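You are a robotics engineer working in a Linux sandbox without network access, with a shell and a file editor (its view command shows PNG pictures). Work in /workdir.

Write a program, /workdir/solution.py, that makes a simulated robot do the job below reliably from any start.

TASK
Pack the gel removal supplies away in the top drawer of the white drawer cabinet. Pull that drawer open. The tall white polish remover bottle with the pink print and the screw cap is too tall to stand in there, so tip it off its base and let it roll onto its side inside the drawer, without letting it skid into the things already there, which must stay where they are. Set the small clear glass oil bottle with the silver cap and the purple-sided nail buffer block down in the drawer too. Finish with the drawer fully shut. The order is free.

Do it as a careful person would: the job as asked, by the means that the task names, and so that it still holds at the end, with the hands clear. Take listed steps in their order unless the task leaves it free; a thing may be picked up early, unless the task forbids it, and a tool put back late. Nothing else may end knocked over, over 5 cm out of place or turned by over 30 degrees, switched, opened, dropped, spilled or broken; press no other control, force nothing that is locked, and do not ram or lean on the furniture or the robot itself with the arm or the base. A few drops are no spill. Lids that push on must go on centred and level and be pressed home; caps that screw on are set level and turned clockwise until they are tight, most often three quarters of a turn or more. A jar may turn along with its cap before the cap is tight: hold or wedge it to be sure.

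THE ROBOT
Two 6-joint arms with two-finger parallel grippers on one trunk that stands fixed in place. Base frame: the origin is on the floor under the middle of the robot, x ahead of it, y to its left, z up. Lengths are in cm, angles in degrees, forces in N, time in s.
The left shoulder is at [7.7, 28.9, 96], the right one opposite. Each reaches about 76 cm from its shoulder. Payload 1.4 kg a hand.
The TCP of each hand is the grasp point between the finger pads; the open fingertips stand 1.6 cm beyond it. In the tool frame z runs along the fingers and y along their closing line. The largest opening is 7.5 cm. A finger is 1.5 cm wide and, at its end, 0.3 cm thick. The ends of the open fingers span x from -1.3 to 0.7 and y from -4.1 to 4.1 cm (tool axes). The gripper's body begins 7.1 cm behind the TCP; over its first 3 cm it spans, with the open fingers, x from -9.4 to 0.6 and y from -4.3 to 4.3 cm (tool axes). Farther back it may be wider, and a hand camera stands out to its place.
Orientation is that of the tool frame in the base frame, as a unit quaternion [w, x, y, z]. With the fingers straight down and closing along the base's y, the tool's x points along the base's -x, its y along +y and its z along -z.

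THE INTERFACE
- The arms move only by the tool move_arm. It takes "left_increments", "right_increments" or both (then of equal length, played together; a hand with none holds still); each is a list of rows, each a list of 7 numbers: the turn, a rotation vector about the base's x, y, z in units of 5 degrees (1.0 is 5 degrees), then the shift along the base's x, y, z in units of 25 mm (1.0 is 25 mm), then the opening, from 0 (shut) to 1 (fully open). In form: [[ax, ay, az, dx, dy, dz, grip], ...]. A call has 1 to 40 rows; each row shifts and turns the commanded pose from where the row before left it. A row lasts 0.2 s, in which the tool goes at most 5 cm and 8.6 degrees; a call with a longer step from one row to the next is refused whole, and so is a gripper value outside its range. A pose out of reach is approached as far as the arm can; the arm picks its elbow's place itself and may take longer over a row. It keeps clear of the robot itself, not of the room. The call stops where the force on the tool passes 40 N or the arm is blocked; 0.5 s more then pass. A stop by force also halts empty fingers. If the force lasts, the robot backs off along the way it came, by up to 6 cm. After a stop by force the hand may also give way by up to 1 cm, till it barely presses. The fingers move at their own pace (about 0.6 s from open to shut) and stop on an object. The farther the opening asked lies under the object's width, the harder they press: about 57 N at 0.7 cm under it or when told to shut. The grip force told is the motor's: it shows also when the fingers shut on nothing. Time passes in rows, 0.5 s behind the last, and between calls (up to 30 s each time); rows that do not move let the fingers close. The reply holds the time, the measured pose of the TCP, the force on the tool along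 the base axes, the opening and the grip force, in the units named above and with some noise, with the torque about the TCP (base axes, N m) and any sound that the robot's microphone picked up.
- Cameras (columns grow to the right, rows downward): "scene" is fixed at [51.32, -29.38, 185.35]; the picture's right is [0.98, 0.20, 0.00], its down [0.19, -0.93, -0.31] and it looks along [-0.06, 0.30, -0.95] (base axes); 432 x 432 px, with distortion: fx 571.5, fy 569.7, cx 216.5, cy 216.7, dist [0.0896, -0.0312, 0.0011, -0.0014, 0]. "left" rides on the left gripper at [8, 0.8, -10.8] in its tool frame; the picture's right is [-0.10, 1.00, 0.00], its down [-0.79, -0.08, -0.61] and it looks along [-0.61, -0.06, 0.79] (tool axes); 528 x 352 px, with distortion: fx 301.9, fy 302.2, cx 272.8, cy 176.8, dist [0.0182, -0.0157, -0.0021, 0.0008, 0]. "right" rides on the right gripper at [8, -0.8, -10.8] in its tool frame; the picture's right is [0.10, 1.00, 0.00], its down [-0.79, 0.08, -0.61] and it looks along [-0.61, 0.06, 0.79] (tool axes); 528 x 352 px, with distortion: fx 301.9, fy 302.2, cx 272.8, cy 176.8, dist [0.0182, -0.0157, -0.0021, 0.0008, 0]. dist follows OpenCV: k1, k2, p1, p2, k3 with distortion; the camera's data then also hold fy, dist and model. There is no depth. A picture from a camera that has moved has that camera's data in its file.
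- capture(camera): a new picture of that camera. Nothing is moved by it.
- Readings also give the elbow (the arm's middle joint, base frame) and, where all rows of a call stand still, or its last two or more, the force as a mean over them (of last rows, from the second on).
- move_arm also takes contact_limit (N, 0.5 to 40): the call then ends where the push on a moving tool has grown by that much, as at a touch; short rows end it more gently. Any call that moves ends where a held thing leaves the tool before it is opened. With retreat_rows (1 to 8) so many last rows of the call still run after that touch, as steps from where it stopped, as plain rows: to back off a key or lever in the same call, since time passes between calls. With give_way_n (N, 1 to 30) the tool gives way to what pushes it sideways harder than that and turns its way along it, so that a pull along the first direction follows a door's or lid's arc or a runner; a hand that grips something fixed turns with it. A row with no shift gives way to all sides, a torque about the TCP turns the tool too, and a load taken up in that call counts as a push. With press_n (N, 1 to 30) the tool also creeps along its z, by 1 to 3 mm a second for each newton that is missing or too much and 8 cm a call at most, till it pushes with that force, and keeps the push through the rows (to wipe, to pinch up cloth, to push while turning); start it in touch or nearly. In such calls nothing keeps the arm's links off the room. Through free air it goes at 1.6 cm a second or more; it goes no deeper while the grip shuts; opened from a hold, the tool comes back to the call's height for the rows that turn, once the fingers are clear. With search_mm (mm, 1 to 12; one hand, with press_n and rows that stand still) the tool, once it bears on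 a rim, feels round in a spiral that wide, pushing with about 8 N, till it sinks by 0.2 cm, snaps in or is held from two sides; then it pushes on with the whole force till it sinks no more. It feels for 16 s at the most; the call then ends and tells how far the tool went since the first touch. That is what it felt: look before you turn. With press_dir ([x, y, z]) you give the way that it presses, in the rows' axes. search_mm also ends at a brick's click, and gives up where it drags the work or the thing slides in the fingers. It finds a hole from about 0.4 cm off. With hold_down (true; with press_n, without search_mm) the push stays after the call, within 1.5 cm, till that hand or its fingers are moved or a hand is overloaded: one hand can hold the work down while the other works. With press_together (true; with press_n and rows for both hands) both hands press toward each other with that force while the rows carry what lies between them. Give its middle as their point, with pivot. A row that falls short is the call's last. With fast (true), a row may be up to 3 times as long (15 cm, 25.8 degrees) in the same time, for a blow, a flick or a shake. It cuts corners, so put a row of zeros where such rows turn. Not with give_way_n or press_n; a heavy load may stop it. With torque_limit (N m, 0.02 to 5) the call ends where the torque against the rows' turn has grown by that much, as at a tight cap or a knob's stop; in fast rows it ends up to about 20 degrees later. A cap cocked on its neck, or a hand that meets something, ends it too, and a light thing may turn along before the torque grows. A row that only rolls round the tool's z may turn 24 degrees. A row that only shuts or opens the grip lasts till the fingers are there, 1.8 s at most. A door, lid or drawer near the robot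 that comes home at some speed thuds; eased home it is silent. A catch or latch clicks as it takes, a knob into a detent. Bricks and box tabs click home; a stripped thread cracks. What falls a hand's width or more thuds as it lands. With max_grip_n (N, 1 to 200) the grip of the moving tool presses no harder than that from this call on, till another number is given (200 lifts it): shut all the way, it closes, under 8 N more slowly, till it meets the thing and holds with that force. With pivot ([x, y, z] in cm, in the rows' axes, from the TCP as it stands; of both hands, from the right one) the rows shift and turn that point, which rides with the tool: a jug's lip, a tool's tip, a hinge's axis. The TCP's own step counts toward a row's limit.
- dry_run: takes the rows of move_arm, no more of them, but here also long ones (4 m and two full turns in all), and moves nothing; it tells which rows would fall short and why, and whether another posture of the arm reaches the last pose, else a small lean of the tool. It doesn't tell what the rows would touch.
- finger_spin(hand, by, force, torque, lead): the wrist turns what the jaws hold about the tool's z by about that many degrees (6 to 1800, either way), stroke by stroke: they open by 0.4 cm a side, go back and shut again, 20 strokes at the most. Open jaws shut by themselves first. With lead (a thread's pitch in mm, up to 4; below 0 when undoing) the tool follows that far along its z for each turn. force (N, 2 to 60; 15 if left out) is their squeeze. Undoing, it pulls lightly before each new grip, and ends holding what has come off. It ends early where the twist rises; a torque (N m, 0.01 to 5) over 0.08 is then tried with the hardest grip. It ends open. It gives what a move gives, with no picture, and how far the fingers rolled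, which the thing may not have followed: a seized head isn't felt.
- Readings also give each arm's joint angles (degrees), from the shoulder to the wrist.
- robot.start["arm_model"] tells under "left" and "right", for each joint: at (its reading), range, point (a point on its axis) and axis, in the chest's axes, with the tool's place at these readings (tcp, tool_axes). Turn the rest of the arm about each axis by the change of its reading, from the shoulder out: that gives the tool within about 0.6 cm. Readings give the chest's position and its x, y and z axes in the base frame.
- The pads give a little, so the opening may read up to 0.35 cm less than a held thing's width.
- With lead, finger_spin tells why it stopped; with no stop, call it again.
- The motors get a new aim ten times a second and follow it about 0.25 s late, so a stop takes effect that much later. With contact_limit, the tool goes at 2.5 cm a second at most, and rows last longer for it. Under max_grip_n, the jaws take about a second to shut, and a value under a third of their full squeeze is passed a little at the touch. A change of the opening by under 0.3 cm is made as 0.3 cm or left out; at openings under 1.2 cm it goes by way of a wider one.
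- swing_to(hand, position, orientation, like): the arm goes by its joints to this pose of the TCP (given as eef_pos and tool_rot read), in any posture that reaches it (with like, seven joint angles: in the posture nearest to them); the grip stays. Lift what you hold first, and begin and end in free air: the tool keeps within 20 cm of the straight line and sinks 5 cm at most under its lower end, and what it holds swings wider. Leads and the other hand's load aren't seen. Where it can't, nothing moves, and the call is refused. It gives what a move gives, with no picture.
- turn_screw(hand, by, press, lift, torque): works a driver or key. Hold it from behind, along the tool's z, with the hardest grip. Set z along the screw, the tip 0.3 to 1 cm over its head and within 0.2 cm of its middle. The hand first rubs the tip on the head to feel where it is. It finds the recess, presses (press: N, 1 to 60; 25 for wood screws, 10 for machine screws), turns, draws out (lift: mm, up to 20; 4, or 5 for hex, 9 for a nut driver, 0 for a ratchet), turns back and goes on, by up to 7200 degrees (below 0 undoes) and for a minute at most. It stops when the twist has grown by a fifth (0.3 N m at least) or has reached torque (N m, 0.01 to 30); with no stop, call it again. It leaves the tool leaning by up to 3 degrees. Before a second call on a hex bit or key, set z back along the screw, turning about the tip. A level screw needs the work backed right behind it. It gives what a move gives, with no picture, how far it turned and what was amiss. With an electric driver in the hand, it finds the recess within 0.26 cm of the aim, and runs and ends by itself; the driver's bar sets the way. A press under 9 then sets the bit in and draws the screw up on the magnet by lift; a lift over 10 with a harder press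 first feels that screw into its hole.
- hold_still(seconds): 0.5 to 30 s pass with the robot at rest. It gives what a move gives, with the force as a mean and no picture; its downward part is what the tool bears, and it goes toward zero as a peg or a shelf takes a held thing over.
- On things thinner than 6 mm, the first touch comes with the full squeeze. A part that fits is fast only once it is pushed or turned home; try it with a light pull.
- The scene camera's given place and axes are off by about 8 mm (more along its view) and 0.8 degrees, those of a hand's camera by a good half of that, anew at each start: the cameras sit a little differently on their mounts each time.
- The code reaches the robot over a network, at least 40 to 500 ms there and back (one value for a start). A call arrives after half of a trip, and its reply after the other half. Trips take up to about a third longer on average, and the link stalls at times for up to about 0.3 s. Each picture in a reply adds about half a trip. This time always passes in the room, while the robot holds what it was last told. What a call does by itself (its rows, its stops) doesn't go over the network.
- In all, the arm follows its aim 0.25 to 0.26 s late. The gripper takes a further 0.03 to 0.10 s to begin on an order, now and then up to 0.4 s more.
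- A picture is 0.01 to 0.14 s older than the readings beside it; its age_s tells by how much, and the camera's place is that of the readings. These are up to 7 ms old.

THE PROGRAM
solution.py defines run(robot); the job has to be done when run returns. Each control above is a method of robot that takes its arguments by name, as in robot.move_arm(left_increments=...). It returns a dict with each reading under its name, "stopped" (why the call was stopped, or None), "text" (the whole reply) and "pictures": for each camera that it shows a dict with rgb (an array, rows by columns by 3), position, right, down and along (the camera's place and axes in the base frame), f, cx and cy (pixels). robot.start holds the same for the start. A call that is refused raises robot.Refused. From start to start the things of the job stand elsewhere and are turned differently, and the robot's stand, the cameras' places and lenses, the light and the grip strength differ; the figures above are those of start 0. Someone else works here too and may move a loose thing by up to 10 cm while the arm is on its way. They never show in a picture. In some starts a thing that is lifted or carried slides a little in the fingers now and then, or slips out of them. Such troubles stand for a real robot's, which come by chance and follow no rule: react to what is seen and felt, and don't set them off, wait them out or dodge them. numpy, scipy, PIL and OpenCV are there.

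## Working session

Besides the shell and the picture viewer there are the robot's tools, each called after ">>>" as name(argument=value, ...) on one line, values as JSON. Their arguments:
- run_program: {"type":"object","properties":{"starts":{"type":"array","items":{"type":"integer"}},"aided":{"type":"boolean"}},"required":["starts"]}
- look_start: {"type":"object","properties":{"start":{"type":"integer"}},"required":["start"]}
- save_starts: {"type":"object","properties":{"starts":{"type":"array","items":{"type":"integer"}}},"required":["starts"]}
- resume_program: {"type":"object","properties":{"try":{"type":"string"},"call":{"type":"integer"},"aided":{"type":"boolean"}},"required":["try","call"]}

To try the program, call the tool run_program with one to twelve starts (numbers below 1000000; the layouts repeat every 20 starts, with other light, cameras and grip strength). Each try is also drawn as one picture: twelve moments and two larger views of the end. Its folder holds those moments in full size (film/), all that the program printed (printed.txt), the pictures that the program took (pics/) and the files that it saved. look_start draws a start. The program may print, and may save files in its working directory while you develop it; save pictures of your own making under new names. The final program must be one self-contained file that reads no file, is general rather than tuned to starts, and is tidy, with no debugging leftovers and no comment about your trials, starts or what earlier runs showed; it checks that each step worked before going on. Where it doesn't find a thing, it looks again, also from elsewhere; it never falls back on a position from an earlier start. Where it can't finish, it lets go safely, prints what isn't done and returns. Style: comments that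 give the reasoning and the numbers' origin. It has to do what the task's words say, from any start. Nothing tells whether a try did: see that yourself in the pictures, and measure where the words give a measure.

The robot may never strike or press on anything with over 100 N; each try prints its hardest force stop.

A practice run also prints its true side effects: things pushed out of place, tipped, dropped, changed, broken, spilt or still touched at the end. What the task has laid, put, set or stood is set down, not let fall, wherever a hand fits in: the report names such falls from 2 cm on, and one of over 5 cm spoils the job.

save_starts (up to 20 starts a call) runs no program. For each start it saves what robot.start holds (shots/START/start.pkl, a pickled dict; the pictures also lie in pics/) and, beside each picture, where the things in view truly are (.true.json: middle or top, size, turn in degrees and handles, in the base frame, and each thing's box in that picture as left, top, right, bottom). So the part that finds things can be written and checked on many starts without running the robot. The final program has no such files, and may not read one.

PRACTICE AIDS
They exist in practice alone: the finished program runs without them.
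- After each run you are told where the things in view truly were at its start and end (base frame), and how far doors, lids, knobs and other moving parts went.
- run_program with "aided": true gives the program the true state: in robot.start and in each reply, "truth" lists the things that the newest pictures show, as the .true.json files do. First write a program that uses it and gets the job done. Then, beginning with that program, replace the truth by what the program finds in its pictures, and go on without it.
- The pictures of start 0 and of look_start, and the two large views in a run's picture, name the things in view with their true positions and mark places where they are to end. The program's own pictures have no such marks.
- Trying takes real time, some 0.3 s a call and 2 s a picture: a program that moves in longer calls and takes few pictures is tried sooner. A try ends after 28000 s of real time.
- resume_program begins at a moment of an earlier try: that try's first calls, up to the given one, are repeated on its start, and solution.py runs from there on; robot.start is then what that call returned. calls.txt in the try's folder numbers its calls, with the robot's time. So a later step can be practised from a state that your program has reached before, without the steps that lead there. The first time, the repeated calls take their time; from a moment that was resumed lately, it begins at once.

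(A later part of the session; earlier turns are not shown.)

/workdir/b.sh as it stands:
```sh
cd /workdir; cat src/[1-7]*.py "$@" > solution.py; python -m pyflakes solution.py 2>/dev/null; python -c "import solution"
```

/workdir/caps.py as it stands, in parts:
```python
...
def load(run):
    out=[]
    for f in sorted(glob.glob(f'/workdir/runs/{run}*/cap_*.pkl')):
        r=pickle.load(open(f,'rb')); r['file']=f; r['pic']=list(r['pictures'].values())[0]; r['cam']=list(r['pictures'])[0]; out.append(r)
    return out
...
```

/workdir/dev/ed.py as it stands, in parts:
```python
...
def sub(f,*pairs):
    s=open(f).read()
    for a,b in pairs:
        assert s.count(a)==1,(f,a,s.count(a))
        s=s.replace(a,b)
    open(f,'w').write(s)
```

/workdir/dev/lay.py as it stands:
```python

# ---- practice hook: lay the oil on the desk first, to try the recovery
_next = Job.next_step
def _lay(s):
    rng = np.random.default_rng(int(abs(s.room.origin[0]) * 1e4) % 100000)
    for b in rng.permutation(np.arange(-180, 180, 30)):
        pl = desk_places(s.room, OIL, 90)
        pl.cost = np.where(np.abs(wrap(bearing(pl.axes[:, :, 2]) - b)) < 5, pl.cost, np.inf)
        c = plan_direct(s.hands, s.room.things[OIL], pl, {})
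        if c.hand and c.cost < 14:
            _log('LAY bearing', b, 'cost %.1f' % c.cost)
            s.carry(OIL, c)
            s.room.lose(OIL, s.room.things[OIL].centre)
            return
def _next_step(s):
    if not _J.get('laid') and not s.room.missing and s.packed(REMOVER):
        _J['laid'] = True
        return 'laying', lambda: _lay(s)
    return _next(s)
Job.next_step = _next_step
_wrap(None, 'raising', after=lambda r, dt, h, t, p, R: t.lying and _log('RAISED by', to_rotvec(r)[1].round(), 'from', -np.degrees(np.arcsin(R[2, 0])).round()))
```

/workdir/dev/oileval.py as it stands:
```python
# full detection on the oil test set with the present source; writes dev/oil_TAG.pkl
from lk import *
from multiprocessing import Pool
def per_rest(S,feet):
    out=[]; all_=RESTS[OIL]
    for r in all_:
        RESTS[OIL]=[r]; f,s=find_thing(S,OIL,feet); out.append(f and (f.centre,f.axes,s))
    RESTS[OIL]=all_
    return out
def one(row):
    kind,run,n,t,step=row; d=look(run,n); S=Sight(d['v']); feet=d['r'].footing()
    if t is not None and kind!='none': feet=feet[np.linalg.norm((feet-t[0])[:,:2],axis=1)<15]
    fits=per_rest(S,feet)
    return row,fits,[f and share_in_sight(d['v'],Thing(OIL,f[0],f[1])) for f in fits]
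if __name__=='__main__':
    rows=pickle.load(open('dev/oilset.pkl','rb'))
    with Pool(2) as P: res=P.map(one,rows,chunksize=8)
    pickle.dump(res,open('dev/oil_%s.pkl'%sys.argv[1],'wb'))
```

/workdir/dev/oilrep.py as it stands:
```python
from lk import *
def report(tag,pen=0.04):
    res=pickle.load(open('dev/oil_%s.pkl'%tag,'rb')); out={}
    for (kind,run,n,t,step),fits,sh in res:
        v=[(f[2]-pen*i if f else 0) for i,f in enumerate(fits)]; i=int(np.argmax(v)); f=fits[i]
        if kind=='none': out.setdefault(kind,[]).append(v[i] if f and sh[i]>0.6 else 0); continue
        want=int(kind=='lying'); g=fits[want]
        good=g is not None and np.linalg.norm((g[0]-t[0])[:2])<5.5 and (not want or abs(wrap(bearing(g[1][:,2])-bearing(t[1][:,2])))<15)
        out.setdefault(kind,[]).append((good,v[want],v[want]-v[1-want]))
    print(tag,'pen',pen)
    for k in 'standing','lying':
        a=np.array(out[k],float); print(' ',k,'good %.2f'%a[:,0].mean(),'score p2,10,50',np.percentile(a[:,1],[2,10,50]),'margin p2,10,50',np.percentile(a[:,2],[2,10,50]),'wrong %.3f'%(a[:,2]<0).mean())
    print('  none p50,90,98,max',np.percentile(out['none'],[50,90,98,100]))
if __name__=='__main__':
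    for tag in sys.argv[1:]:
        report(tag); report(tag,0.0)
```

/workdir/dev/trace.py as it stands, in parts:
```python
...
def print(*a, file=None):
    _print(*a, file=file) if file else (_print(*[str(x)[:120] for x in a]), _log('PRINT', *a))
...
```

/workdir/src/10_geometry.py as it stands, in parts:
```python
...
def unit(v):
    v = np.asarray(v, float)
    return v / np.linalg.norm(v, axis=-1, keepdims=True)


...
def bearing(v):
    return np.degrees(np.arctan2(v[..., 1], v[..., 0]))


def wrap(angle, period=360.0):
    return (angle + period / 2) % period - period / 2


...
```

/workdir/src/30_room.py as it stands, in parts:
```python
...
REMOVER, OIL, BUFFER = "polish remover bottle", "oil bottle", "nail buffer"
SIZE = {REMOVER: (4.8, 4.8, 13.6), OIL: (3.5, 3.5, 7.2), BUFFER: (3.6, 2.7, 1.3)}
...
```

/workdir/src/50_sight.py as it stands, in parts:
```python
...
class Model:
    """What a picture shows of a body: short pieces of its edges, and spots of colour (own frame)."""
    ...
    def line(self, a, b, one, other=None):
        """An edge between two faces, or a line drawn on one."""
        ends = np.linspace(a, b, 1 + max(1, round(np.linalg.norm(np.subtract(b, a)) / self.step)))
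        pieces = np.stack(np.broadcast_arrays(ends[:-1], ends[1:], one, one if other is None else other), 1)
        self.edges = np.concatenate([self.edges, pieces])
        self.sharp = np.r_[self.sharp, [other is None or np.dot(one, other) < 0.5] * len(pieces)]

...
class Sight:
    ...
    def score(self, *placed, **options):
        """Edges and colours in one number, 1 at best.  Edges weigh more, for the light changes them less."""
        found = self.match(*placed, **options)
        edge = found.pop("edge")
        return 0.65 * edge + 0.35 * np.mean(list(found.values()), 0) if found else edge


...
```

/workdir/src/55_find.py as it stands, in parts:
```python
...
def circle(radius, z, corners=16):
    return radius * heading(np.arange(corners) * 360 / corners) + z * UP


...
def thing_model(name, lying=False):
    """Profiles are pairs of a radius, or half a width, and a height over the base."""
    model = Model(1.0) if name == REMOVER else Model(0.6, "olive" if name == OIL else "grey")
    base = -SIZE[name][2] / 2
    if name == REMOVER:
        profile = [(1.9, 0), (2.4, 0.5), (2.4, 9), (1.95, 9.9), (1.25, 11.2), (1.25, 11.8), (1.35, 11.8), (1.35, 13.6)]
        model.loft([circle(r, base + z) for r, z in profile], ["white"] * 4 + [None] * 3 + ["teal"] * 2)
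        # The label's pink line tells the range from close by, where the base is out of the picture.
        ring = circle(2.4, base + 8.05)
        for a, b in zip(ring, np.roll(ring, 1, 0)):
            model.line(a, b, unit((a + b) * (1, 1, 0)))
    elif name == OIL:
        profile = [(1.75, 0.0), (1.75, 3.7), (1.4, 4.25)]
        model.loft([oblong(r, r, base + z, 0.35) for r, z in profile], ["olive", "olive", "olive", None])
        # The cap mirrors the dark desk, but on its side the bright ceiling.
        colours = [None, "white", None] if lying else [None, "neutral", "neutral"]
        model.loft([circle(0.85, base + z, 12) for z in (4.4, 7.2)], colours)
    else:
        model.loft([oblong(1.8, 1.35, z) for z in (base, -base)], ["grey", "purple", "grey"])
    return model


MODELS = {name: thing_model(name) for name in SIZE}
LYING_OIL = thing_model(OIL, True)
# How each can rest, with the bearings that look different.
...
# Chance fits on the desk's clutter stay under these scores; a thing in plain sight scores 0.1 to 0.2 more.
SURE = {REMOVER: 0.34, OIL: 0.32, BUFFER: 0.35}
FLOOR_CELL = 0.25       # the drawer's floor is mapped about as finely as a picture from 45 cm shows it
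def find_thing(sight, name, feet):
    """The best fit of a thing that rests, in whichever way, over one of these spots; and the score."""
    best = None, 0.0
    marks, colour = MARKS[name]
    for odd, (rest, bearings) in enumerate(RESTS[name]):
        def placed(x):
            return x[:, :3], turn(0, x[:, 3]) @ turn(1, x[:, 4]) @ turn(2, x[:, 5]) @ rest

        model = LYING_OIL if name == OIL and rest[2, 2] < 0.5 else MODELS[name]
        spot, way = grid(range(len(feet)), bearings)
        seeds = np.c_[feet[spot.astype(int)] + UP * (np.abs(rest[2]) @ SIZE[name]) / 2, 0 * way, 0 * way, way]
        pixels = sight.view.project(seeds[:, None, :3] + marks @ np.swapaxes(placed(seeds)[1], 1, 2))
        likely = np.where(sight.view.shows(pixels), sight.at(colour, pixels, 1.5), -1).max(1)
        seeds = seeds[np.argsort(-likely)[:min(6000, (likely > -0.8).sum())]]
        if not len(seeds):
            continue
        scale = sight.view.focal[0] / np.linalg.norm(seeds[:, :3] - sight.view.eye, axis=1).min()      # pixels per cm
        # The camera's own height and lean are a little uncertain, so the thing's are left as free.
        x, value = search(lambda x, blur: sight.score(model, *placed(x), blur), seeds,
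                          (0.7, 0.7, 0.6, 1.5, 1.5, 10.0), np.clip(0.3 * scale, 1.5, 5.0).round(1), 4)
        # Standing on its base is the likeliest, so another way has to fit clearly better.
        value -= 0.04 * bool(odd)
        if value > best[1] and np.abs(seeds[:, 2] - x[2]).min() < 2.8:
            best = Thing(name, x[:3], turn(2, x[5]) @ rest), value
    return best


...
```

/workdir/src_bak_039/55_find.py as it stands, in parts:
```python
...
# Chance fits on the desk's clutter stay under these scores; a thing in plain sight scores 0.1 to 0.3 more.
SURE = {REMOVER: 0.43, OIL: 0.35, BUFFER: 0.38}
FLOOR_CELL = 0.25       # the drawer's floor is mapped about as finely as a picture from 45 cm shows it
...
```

```bash
cd /workdir; cat src/70_job.py
```

```text
# --------------------------------------------------------------------------
# The job.
# --------------------------------------------------------------------------

# The remover is thin plastic and the buffer is foam, so they get some ten times their weight.  Glass bears more.
GRIP_FORCE = {REMOVER: 20.0, OIL: 30.0, BUFFER: 8.0}
FULL_GRIP = 200.0       # lifts the limit; the smooth bar needs all of the grip against the catch's 15 to 35 N
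EASY_GRIP = 30.0        # holds the bar against the runners' drag, and still lets the fingers turn on it
OPEN_ENOUGH = 24.0      # the contents take up about 10 cm, and the falling remover needs 14 more
SHUT = 0.5              # the pictures show the shut drawer within 0.2 cm of flush
ASTRAY = 3.0            # two views of one thing differ by less, for all the play in the arms
PUSHES = 3              # tries at pushing the remover over before it is tipped in the fingers
TRIES = 8               # failures at one part of the job before it is given up
# Directions to look in (room's frame): down and ahead, then from either side, then flatter.
SIDES = np.array([(0.2, 0.0, -1.0), (0.2, 0.45, -1.0), (0.2, -0.45, -1.0), (0.8, 0.0, -1.0)])


def patch(us, vs, zs):
    """A lattice of points."""
    return np.stack(grid(us, vs, zs), -1)


def moved_with(p, R, old, new):
    """A pose of the tool on a thing that has turned up elsewhere.  A big change calls for a new plan instead."""
    own = 2 if old.lying else np.abs(old.axes[2]).argmin()
    turned = wrap(bearing(new.axes[:, own]) - bearing(old.axes[:, own]), 360 if old.lying else SYMMETRY[old.name])
    if abs(turned) > 15 or np.linalg.norm((new.centre - old.centre)[:2]) > ASTRAY:
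        raise Trouble("it doesn't lie as thought")
    return new.centre + turn(2, turned) @ (p - old.centre), turn(2, turned) @ R


class Job:
    """Works out, again and again, what is to be done next from what has been seen."""

    def __init__(self, robot):
        self.robot = robot
        readings = dict(robot.start)
        left, right = self.hands = [Hand(robot, name, readings) for name in HANDS]
        left.other, right.other = right, left
        self.hand = left                # the one at work
        self.room = None
        self.opened = False             # the drawer is out, and its contents are known
        self.way_back = None            # the hand that drew it out, and its poses from over the handle to the catch
        self.set_down = set()           # what a hand has put in the drawer
        self.pushes = 0                 # tries at pushing the remover over
        self.failures = collections.Counter()

    def choose(self, plan, *details):
        """Give the work to the hand with the cheapest plan; returns that plan's poses."""
        plans = [plan(hand, *details) for hand in self.hands]
        best = np.argmin([cost + 0.3 * (hand is not self.hand) for hand, (cost, _, _) in zip(self.hands, plans)])
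        if not np.isfinite(plans[best][0]):
            raise Trouble("neither arm reaches")
        self.hand = self.hands[best]
        return plans[best][1:]

    # ---- looking

    def look_at(self, points, along, hand=None):
        """A picture of points (room's frame) from about 45 cm; None if no hand gets there."""
        details = self.room.to_base(points), self.room.axes @ along, 45.0
        plans = {h: plan_view(h, *details) for h in ([hand] if hand else self.hands)}
        hand = min(plans, key=lambda h: plans[h][0] + 0.7 * (h is not self.hand))
        cost, p, R = plans[hand]
        if cost > 10:
            return None
        self.hand, hand.opening = hand, FULL_GAP
        hand.travel(p, R)
        return hand.look()

    def look_at_cabinet(self, hand=None, **options):
        """How the cabinet's front shows, from the first side from which it shows well; else None."""
        for aside in np.roll((0.0, 0.3, -0.3), self.failures["opening"] + self.failures["shutting"]):
            view = self.look_at(patch([FRONT_U], (-15, 0, 15), (25, 40, 55, 66)), (0.75, aside, -0.65), hand)
            seen = view and Seen(view, self.room, **options)
            if seen and seen.score > 0.4:       # a fit that is a drawer or an edge off scores less
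                return seen
        return None

    def calibrate(self, hand):
        """The cabinet's front shows how a hand is skewed, and where the cabinet stands."""
        seen = self.look_at_cabinet(hand, about=(FRONT_U, 0, 52), reach=8.0, rolls=(-5, -2.5, 0, 2.5, 5), tilt=2.5)
        if seen:
            p, R = hand.read_pose()
            hand.skew = hand.skew - to_rotvec(seen.turn) @ hand.wrist_axes(p, R)
            self.room.origin[:2] -= (seen.undo(p) - p)[:2]

    def find_furniture(self):
        """Roughly in the scene picture, then closely with each hand's camera."""
        def views():
            yield View(self.robot.start["pictures"]["scene"])
            for hand in self.hands:
                hand.park()
            yield View(self.robot.capture(camera="scene")["pictures"]["scene"])
            for hand in self.hands:
                yield hand.look()

        fits = (find_room(Sight(view, furniture=True)) for view in views())
        room = next((room for room, score in fits if score > 0.3), None)
        if room is None:
            raise Trouble("the cabinet isn't in sight")
        room.missing = dict.fromkeys(SIZE)
        self.room = self.hands[0].room = self.hands[1].room = room
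        for hand in self.hands:
            self.calibrate(hand)

    def spot(self, view, wanted=None):
        """Enter the things that a picture shows.  Returns the wanted one just as it shows there, or None."""
        room, sight, feet, found = self.room, Sight(view), self.room.footing(), {}
        for name in [*room.things, *room.missing]:
            # Someone may have moved it by 10 cm, and the remover's middle goes as far when it falls.
            near = np.linalg.norm((feet - room.things[name].centre)[:, :2], axis=1) < 15 if name in room.things else ...
            thing, score = find_thing(sight, name, feet[near])
            # What merely happens to be in the picture has to show whole, and more surely.
            spare, whole = (0.0, 0.6) if name == wanted else (0.04, 0.9)
            if score > SURE[name] + spare and share_in_sight(view, thing) > whole:
                # A flat line of sight tells the place worse than it is known already.
                if name == wanted or name in room.missing or unit(view.eye - thing.centre)[2] > 0.7:
                    found[name] = thing
        if wanted in found and not self.inside(wanted):
            # A small difference is one between the views, and holds for the neighbours too.
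            shift = (found[wanted].centre - room.things[wanted].centre) * (1, 1, 0)
            for name, thing in room.things.items():
                thing.centre += shift * (np.linalg.norm(shift) < ASTRAY and not self.inside(name))
        for thing in found.values():
            room.note(thing)
        return found.get(wanted)

    def look_in_drawer(self, along, wanted=None, pulls=None):
        """Enter how far the drawer is out and what is in it.  Returns the wanted thing, and where the floor showed."""
        room = self.room
        points = np.r_[patch(np.linspace(FRONT_U - room.pull, 0, 5), (-12, 0, 12), [DRAWER_Z + 3]),
                       patch([2 - room.pull], (-12, 0, 12), [GAP_TOP_Z])]
        if wanted in room.things:
            points = np.r_[points, np.repeat(room.to_room(room.things[wanted].box().corners()), 2, 0)]
        view = self.look_at(points, along)
        if not view:
            return None, False
        seen = Seen(view, room, (-10, 0, GAP_TOP_Z), 2.0, (-1.5, 0, 1.5), pulls)
        if seen.score > 0.35:
            room.pull, view = max(seen.pull, 0.0), seen.righted(view)
        elif pulls is not None:
            return None, False
        thing = self.spot(view, wanted)
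        boxes, shown = find_contents(view, room)
        for box in [] if room.missing else boxes:
            if np.min([b.distance(box.corners()) for b in room.contents] + [np.full(8, np.inf)], 0).max() > 1.5:
                room.contents.append(box)
        return thing, shown

    def check(self, name):
        """See how a thing has come to rest in the drawer."""
        if not any(self.look_in_drawer(along, name)[0] for along in SIDES):
            self.room.lose(name, self.room.things[name].centre)
            raise Trouble("it doesn't show in the drawer")

    def survey(self):
        """Look for what is missing, from one side after another."""
        room = self.room
        # First round where it was; then over the desk in patches that fill a picture, and in the drawer (None).
        last = [near for near in room.missing.values() if near is not None]
        spots = [None if room.in_drawer(near) else room.to_room(near)[:2] for near in last]
        spots += [(-16, 36), (-16, 54), None, (5, 36), (5, 58)]
        sides = np.roll(SIDES, -max(max(self.failures[name] for name in room.missing) - 1, 0), 0)
        for along, spot in itertools.product(sides, spots):
            if not room.missing:
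                return
            if spot is not None:
                view = self.look_at(patch((-11, 0, 11), (-11, 0, 11), [DESK_Z + 3]) + (*spot, 0), along + (0.25, 0, 0))
                if view:
                    self.spot(view)
            elif self.opened:
                self.look_in_drawer(along)
        for name in list(room.missing):
            print(f"The {name} isn't to be found.")
            del room.missing[name]

    # ---- the drawer

    def grip_handle(self, p, R):
        """Come in along the fingers and shut them on the bar."""
        hand = self.hand
        hand.move(p - HANDLE_CLEAR * R[:, 2], R, within=0.3)
        hand.follow(p, R, 4.0)
        if not 0.5 < hand.fingers(0, EASY_GRIP) < 1.9:      # the bar is 1.2 cm thick
            self.leave_handle()
            raise Trouble("the fingers missed the handle")

    def leave_handle(self):
        """Let go and back off.  Returns the pose at which the fingers opened."""
        hand = self.hand
        hand.relax()
        hand.fingers(HANDLE_GAP)
        p, R = hand.pose()
        hand.follow(p - HANDLE_CLEAR * R[:, 2], R, 6.0)
        return p, R

    def open_drawer(self):
        """Steer to the handle by the hand's camera, draw the drawer out, and map its floor."""
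        room = self.room
        p, R = self.choose(plan_pull)
        hand, inwards = self.hand, room.axes[:, 0]
        hand.opening = HANDLE_GAP
        hand.travel(p[0], R[0])
        seen = Seen(hand.look(), room, (-room.pull, 0, HANDLE_Z), 3.0, (-2, 0, 2))
        if seen.score < 0.22 or np.linalg.norm(seen.shift) > ASTRAY:
            hand.shun(p[0], R[0])
            if not room.pull:
                self.calibrate(hand)
            raise Trouble("the handle doesn't show where it should")
        room.origin[:2] += seen.shift[:2]
        p = p + seen.shift
        self.grip_handle(p[1], R[1])
        hand.fingers(0, FULL_GRIP)
        freed = hand.creep(-inwards, lambda: (p[1] - hand.pose()[0]) @ inwards > CATCH + 1.0)
        slipped = hand.fingers(0, EASY_GRIP) < 0.5
        if freed and not slipped and not hand.follow(p[3:], R[3:], 7.0):
            # The runners' drag keeps the soft arm short of its aim; that is made up once.
            lag = (hand.pose()[0] - p[-1]) @ inwards
            if lag > 0.7:
                hand.follow(p[-1], R[-1], 4.0, strain=-min(lag, 2.0) * inwards)
        slipped = hand.read("finger_gap") < 0.5
        there, axes = self.leave_handle()
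        out = -room.to_room(there)[0]
        if slipped or out < CATCH:
            hand.shun(p[1], R[1])
        if out < CATCH:
            raise Trouble("the drawer didn't come")
        room.slide(out)
        hand.withdraw(5.0)
        # The way back ends short of the catch, with the tool as it was turned for the shut drawer.
        back = [i for i in range(len(p) - 1, 2, -1) if (p[i] - there) @ inwards > 2.0]
        p_back, R_back = np.r_[[hand.pose()[0], there], p[back + [2]]], np.r_[[axes, axes], R[back + [1]]]
        self.way_back = None if slipped else (hand, p_back, R_back)

        # Look from more sides till nearly all of the floor that is out has been seen.
        shown, pulls = False, np.arange(0, 42, 0.8) if slipped else room.pull + np.arange(-4, 4.1, 0.8)
        for along in SIDES:
            shown = shown | self.look_in_drawer(along, pulls=None if np.any(shown) else pulls)[1]
            if np.any(shown) and shown[:int((room.pull - 4) / FLOOR_CELL)].mean() > 0.85:
                break
        if not np.any(shown) or room.pull < (OPEN_ENOUGH if self.failures["opening"] else -room.to_room(p[-1])[0] - 3):
            raise Trouble("the drawer doesn't show as open")
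        self.opened = True

    def press_home(self):
        """Work the drawer into its catch.  That clicks about 1 mm short of home, so one more step follows."""
        hand, inwards = self.hand, self.room.axes[:, 0]
        if hand.creep(inwards, lambda: "click" in hand.heard):
            hand.creep(inwards, lambda: True)

    def guide_in(self):
        """Take the drawer back by its handle, the way it came.  Returns how far out the hand has left it."""
        hand, p, R = self.way_back
        self.hand, self.way_back, hand.opening = hand, None, HANDLE_GAP
        hand.travel(p[0], R[0])
        self.grip_handle(p[1], R[1])
        if not hand.follow(p[2:], R[2:], 6.0):
            self.press_home()
        return -self.room.to_room(self.leave_handle()[0])[0]

    def push_in(self):
        """Push the drawer in by its front.  Returns how far out the hand has left it."""
        p, R = self.choose(plan_push)
        hand, inwards = self.hand, self.room.axes[:, 0]
        hand.fingers(0, 10.0)
        hand.travel(p[0], R[0])
        hand.move(p[1], R[1], within=0.5)
        if not hand.follow(p[2:], R[2:], 5.0):
            self.press_home()
        p, R = hand.pose()
        hand.follow(p - 4.0 * inwards + 2.0 * UP, R, 8.0)
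        return FRONT_U - self.room.to_room(p + R @ (-0.3, 0, FINGERTIP))[0]

    def shut_drawer(self):
        """The catch snaps a loose drawer home and jolts what is in it, so the handle is held if it can be."""
        room = self.room
        for hand in self.hands:
            hand.heard = ""
        out = self.guide_in() if self.way_back else self.push_in()
        clicked = "click" in self.hand.heard
        room.slide(0.0 if clicked else max(0.0, out))
        self.hand.withdraw(5.0)
        seen = room.pull < 4 and self.look_at_cabinet(about=(0, 0, HANDLE_Z), reach=3.0, rolls=(-2, 0, 2),
                                                      pulls=np.arange(0, 4.1, 0.5))
        # The catch clicks as it takes; only a plain gap in the picture counts against that.
        if seen and (not clicked or seen.pull > CATCH):
            room.slide(seen.pull)
        if room.pull > SHUT:
            raise Trouble("the drawer is still out")

    # ---- the things

    def home_in(self, name, planned, p, R):
        """Look at a thing from close by.  Returns a planned pose of the tool as moved with it."""
        thing = self.spot(self.hand.look(), name)
        # The view from here is flat, so a thing that seems to have fallen over is looked at again from above.
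        if thing is None or thing.height != planned.height:
            self.room.lose(name, planned.centre)
            self.hand.shun(p, R)
            raise Trouble("it doesn't show as it was")
        return moved_with(p, R, planned, thing)

    def close_on(self, name, width):
        """Shut the fingers and tell by their gap whether they hold the thing; if not, they end open."""
        hand = self.hand
        # The buffer's foam gives by a quarter, and the oil's cap is half its width.  Pads and remover give by
        # up to 0.6 cm; with less of a gap, it is held off its middle and could be squeezed out.  That limit
        # eases with each grip that it has ruled out, in case the pads are softer.
        least = width - 0.55 - 0.1 * self.failures["grip", name] if name == REMOVER else 0.62 * width
        for _ in range(3):
            opening, gap = hand.opening, hand.fingers(0, GRIP_FORCE[name])
            if least < gap < width + 0.7:
                return True
            hand.fingers(opening)
            if gap < width:
                break
            # A fingertip has caught on something, such as the desk's edge.
            hand.move(hand.pose()[0] + 0.35 * UP, within=0.15)
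        self.failures["grip", name] += 1
        return False

    def close_in(self, carry, name):
        """Steer by the hand's camera, in two looks, to just short of a grip.  Returns the grip's pose."""
        hand, planned, p, R = carry.hand, copy.deepcopy(self.room.things[name]), carry.p, carry.R
        hand.opening, raised = FULL_GAP, raising(hand, planned, p, R)
        hand.travel(p - STAND_OFF * (R @ raised)[:, 2], R @ raised)
        for second, back in enumerate((4.0, 3.0)):
            before, (p, R) = p, self.home_in(name, planned, carry.p, carry.R)
            if second and name != BUFFER:
                # A fit may settle on lines inside a bottle's outline.  That puts it too
                # far away, never too near, so the nearer of the two ranges counts.
                sight = unit(R @ raised @ (STAND_OFF * UP - hand.camera.eye))
                p = p - max((p - before) @ sight, 0) * sight
            hand.opening = open_for(carry.width, PICK_SPARE - self.room.leeway)
            # The hand may think itself a little too high or low; the plans go by the desk's true height.
            way = [*p[:2], carry.p[2]] - np.array([[0.0], [3.0]]) * R[:, 2]
            if hand.quality(way, R[None], hand.opening, without=[name], graze=True).min() < 0.3:
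                hand.shun(carry.p, carry.R)
                raise Trouble("the planned grip can't be taken where it lies")
            axes = R if second else R @ raised
            hand.move(p - back * axes[:, 2], axes, within=0.3)
        return p, R

    def pick(self, carry, name):
        """Grip a thing and lift it.  The flat buffer is taken with the fingertips felt down to the desk."""
        room, hand = self.room, carry.hand
        p, R = self.close_in(carry, name)
        if name == BUFFER:
            hand.touch_down(p, R)
            hand.follow(hand.pose()[0] - 0.25 * UP, R, 3.0)
        else:
            hand.follow(p, R, 4.0)
        if not self.close_on(name, carry.width):
            hand.shun(p, R)
            raise Trouble("the fingers didn't close on it")
        thing = room.things.pop(name)
        thing.centre[2] += p[2] - carry.p[2]
        centre, axes = in_tool(thing, *hand.pose())
        hand.load, hand.unloaded = (name, centre * (1, 0, 1), axes), hand.slack
        hand.width = hand.read("finger_gap")
        self.set_down.discard(name)
        hand.withdraw(5.0)
        room.leeway = 0.0
        self.still_held()

    def still_held(self):
        """Fingers that have shut by more than the pads give have lost the thing."""
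        hand = self.hand
        if hand.read("finger_gap") < hand.width - 0.6:
            self.room.lose(hand.load[0], hand.held().centre)
            hand.load, hand.slack = None, hand.unloaded
            raise Trouble("it slipped out of the fingers")

    def put(self, places):
        """Set what is held down at the best of some places, feeling for the ground."""
        hand = self.hand
        p, R, cost = put_poses(hand, places, *hand.load[1:], hand.width + 0.4)
        if not np.isfinite(cost).any():
            raise Trouble("there is no place for it within reach")
        p, R = p[cost.argmin()], R[cost.argmin()]
        hand.travel(p + 9.0 * UP, R)
        hand.move(p + 3.0 * UP, R, speed=6.0)
        self.still_held()
        hand.touch_down(p, R)
        self.still_held()
        self.let_go()

    def let_go(self):
        """Open only a little wider than the thing, so that the fingers touch no neighbour."""
        hand = self.hand
        thing = hand.held()
        self.room.note(thing)
        if self.room.in_drawer(thing.centre):
            self.set_down.add(thing.name)
        hand.load, hand.slack = None, hand.unloaded
        hand.relax()
        hand.fingers(open_for(hand.width, 2.4))
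        hand.withdraw()

    def carry(self, name, carry):
        """Pick and put.  A remover that is still to be tipped is checked when the hand comes back to it."""
        self.hand = carry.hand
        self.pick(carry, name)
        self.put(carry.places)
        if name in self.set_down and not self.to_be_tipped(name):
            self.check(name)

    def tip(self):
        """Push the remover over, by its cap, where it stands in the drawer."""
        room = self.room
        self.pushes += 1
        p, R = self.choose(plan_tip)
        hand = self.hand
        hand.opening = FULL_GAP
        hand.travel(p[0], R[0])
        p = p + self.home_in(REMOVER, copy.deepcopy(room.things[REMOVER]), p[0], R[0])[0] - p[0]
        hand.fingers(FORK_GAP)
        hand.move(p[1], R[1], within=0.3)
        hand.follow(p[2:], R[2:], 3.0)
        hand.move(p[0], R[0])
        # It is looked for where it should have fallen: its middle half a width and half a length farther in.
        fallen = room.things[REMOVER].centre + sum(SIZE[REMOVER][1:]) / 2 * room.axes[:, 0]
        room.note(Thing(REMOVER, fallen, room.axes @ turn(1, 90)))
        self.check(REMOVER)
        if not room.things[REMOVER].lying:
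            raise Trouble("it still stands")

    # ---- what comes next

    def inside(self, name):
        return name in self.room.things and self.room.in_drawer(self.room.things[name].centre)

    def packed(self, name):
        """The remover has to lie, and the oil to stand, for it might leak."""
        return name in self.set_down and self.inside(name) and self.room.things[name].lying == (name == REMOVER)

    def to_be_tipped(self, name):
        """Whether this is the remover, and it stands in the drawer with room to fall."""
        if name != REMOVER or name not in self.set_down or not self.inside(name) or self.pushes >= PUSHES:
            return False
        thing = self.room.things[name]
        return thing.axes[2, 2] > 0.95 and room_to_fall(self.room, thing.centre - UP * thing.height / 2) > 0.3

    def plan_for(self, name):
        """The remover is stood up, to be pushed over.  Failing that, it is let go leaning past its balance, or laid."""
        thing = self.room.things[name]
        leans = (0, 35, 90)[int(self.pushes >= PUSHES):] if name == REMOVER else [0]
        for twice, lean in itertools.product((False, True) if thing.lying else [False], leans):
            carry = plan_carry(self.hands, thing, drawer_places(self.room, name, lean), twice)
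            if carry.hand:
                break
        return carry

    def cost_after(self, first, others):
        """What other things will cost once the first carry's thing is in its place, and maybe in their way."""
        if not first.hand:
            return 0.0
        name, things = first.end.name, self.room.things
        was, things[name] = things[name], first.end
        cost = sum(min(self.plan_for(other).cost, 100.0) for other in others if other != name)
        things[name] = was
        return cost

    def doubt(self, name):
        """No plan reaches a thing: it was seen wrongly, its only grip is shunned, or it lies against another."""
        for hand in self.hands:
            hand.shunned.clear()
        self.room.leeway = min(self.room.leeway + 0.5, 1.5)
        self.room.lose(name, self.room.things[name].centre)
        raise Trouble("neither arm can bring it to the drawer")

    def next_step(self):
        """What the next step is about, and the step; None when nothing more can be done before shutting."""
        room = self.room
        if room.missing:
            return "looking", self.survey
        if not self.opened:
            return "opening", self.open_drawer
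        todo = [name for name in SIZE if name in room.things and not self.packed(name) and self.failures[name] < TRIES]
        if REMOVER in todo and self.to_be_tipped(REMOVER):
            return REMOVER, self.tip
        # The remover goes first, while it has room to fall; the others in the order that is easier.
        for names in [n for n in todo if n == REMOVER], [n for n in todo if n != REMOVER]:
            plans = {name: self.plan_for(name) for name in names}
            name = min(names, key=lambda n: plans[n].cost + self.cost_after(plans[n], names), default=None)
            if name and plans[name].hand:
                return name, lambda: self.carry(name, plans[name])
        return (todo[0], lambda: self.doubt(todo[0])) if todo else None

    def attempt(self, about, step):
        """Take a step; if it fails, say why and get the hand free."""
        try:
            step()
            return True
        except Trouble as trouble:
            print(f"{about}: {trouble}")
            self.failures[about] += 1
            self.get_free()
            return False

    def get_free(self):
        """Back away, and put down what is held: on the desk, in the drawer, or else on whatever lies below."""
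        hand = self.hand
        hand.withdraw(6.0)
        for make, lean in (desk_places, 0), (drawer_places, 0), (desk_places, 90), (None, 0):
            if hand.load:
                try:
                    self.still_held()
                    if make:
                        self.put(make(self.room, hand.load[0], lean))
                    else:
                        self.lower_here()
                except Trouble:
                    hand.withdraw(6.0)

    def lower_here(self):
        """Set what is held straight down, if there is bare ground under all of it."""
        room, hand, thing = self.room, self.hand, self.hand.held()
        p, R = hand.pose()
        for support in room.supports()[::2]:
            foot = np.r_[thing.centre[:2], support.centre[2] + support.half[2]]
            rim = foot + (thing.box().corners() - thing.centre) * (1.3, 1.3, 0)
            if support.distance(rim).max() < 0.1 and footroom(room, thing.name, foot) > 0:
                hand.touch_down(p + foot + UP * thing.height / 2 - thing.centre, R)
                return self.let_go()

    def work(self):
        """The whole job, as far as it can be done."""
        while not self.attempt("finding the cabinet", self.find_furniture):
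            if self.failures["finding the cabinet"] >= 2:
                return
        # Each thing may need some carries, but the job has to end even if they lead nowhere.
        for _ in range(60):
            step = self.next_step()
            if step is None or self.failures[step[0]] >= TRIES or self.hand.load:
                break
            self.attempt(*step)
        for _ in range(3):
            # A standing remover would be knocked over by the cabinet's rail.
            blocked = self.hand.load or self.inside(REMOVER) and not self.room.things[REMOVER].lying
            if self.room.pull > SHUT and not blocked:
                self.attempt("shutting", self.shut_drawer)

    def leave(self):
        """Park both arms, the one that worked last first."""
        for hand in self.hand, self.hand.other:
            self.hand = hand
            if not self.attempt("parking", hand.park):
                self.attempt("parking", hand.park)

    def undone(self):
        if self.room is None:
            return ["the cabinet wasn't found, so nothing is packed"]
        left = [f"the {name} isn't packed as it should be" for name in SIZE if not self.packed(name)]
        return left + ["the drawer isn't shut"] * bool(self.room.pull > SHUT)


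def run(robot):
    job = Job(robot)
    job.work()
    job.leave()
    undone = job.undone()
    print("Not done: " + "; ".join(undone) + "." if undone else "All three things are in the drawer, and it is shut.")
```

```bash
cd /workdir; cp src_bak_048/55_find.py src/55_find.py; python - <<'E'
import sys; sys.path.insert(0,'dev')
from ed import sub
sub('src/55_find.py',
('''MODELS = {name: thing_model(name) for name in SIZE}
''','''def streaks_model():
    """The oil's silver cap mirrors the room in streaks that run along it, however the bottle rests."""
    model = Model(0.6)
    for a, b in zip(*(circle(0.85, z - SIZE[OIL][2] / 2, 12) for z in (4.6, 7.0))):
        model.line(a, b, unit(a * (1, 1, 0)))
    return model


MODELS = {name: thing_model(name) for name in SIZE}
STREAKS = streaks_model()
'''),
('''        # Standing on its base is the likeliest''','''        if name == OIL:
            # Its glass looks much the same from all sides; the streaks tell which way the cap points.
            value += 0.3 * sight.score(STREAKS, *placed(x[None]), 1.2)[0]
        # Standing on its base is the likeliest'''),
('OIL: 0.32','OIL: 0.35'))
E
sh b.sh dev/trace.py dev/lay.py; cd dev; cat lk.py; time OMP_NUM_THREADS=1 OPENBLAS_NUM_THREADS=1 python oileval.py str && python oilrep.py base str
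```

```text
# helpers for look_NN.pkl files
import sys,time,glob,pickle,os; sys.path[:0]=['/workdir/dev','/workdir']
os.chdir('/workdir')
from vis import *
def look(run,n):
    d=pickle.load(open(f'runs/{run}/look_{n:02d}.pkl','rb')); v=View.__new__(View); v.__dict__.update(d['view']); d['v']=v
    if d['room']: d['r']=Room(d['room'][0],d['room'][1]); d['r'].pull=d['room'][2]
    return d
def tile(ims,cols,name):
    h=max(i.shape[0] for i in ims); w=max(i.shape[1] for i in ims)
    ims=[cv2.copyMakeBorder(i,0,h-i.shape[0],0,w-i.shape[1],cv2.BORDER_CONSTANT) for i in ims]
    ims+= [np.zeros_like(ims[0])]*(-len(ims)%cols)
    cv2.imwrite('view/'+name,np.vstack([np.hstack(ims[i:i+cols]) for i in range(0,len(ims),cols)]))
base pen 0.04
  standing good 0.95 score p2,10,50 [0.16 0.35 0.46] margin p2,10,50 [-0.02  0.06  0.13] wrong 0.035
  lying good 0.93 score p2,10,50 [0.23 0.27 0.34] margin p2,10,50 [-0.08 -0.03  0.03] wrong 0.220
  none p50,90,98,max [0.18 0.22 0.23 0.27]
base pen 0.0
  standing good 0.95 score p2,10,50 [0.16 0.35 0.46] margin p2,10,50 [-0.06  0.02  0.09] wrong 0.077
  lying good 0.93 score p2,10,50 [0.27 0.31 0.38] margin p2,10,50 [-0.04  0.01  0.07] wrong 0.086
  none p50,90,98,max [0.21 0.24 0.26 0.31]
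str pen 0.04
  standing good 0.95 score p2,10,50 [0.13 0.41 0.54] margin p2,10,50 [-0.08  0.09  0.19] wrong 0.065
  lying good 0.93 score p2,10,50 [0.29 0.36 0.48] margin p2,10,50 [0.02 0.12 0.2 ] wrong 0.022
  none p50,90,98,max [0.21 0.26 0.3  0.31]
str pen 0.0
  standing good 0.95 score p2,10,50 [0.13 0.41 0.54] margin p2,10,50 [-0.12  0.05  0.15] wrong 0.081
  lying good 0.93 score p2,10,50 [0.33 0.4  0.52] margin p2,10,50 [0.06 0.16 0.24] wrong 0.005
  none p50,90,98,max [0.23 0.29 0.34 0.35]
real	4m21.026s
user	8m33.369s
sys	0m2.958s
```

```bash
cd /workdir/dev; cat > s35.py <<'E'
from lk import *
for tag,sure in ('base',.32),('str',.35),('str',.34):
    res=pickle.load(open('dev/oil_%s.pkl'%tag,'rb')); out={}
    for (kind,run,n,t,step),fits,sh in res:
        v=[(f[2]-.04*i if f else 0) for i,f in enumerate(fits)]; i=int(np.argmax(v)); f=fits[i]
        acc=f is not None and v[i]>sure and sh[i]>0.6
        if kind=='none': key='false' if acc else 'ok'
        elif not acc: key='missed'
        else:
            want=int(kind=='lying')
            good=i==want and np.linalg.norm((f[0]-t[0])[:2])<5.5 and (not want or abs(wrap(bearing(f[1][:,2])-bearing(t[1][:,2])))<15)
            key='ok' if good else 'WRONG'
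            if not good and tag=='str' and sure==.35: print(kind,run,n,step,np.round(v,2),np.round(sh,2),np.linalg.norm((f[0]-t[0])[:2]).round(1))
        out.setdefault(kind,collections.Counter())[key]+=1
    print(tag,sure,out)
E
python s35.py
```

```text
base 0.32 {'lying': Counter({'ok': 112, 'missed': 50, 'WRONG': 24}), 'standing': Counter({'ok': 237, 'missed': 23}), 'none': Counter({'ok': 160})}
lying 048_start143 50 oil bottle [0.29 0.35] [1. 1.] 4.9
lying 050_start167 22 nail buffer [0.4  0.39] [1. 1.] 2.2
lying 048_start143 44 oil bottle [0.33 0.44] [1. 1.] 5.4
lying 048_start143 63 oil bottle [0.44 0.37] [1. 1.] 4.1
lying 050_start169 42 nail buffer [0.28 0.5 ] [1. 1.] 2.3
lying 024_start22 26 oil bottle [0.35 0.41] [1. 1.] 5.4
standing 049_start159 10 nail buffer [0.47 0.22] [1.   0.94] 5.5
str 0.35 {'lying': Counter({'ok': 167, 'missed': 13, 'WRONG': 6}), 'standing': Counter({'ok': 236, 'missed': 23, 'WRONG': 1}), 'none': Counter({'ok': 160})}
str 0.34 {'lying': Counter({'ok': 168, 'missed': 11, 'WRONG': 7}), 'standing': Counter({'ok': 236, 'missed': 23, 'WRONG': 1}), 'none': Counter({'ok': 160})}
```

```bash
cd /workdir; sh b.sh dev/trace.py dev/lay.py
```

```text
(no output)
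```

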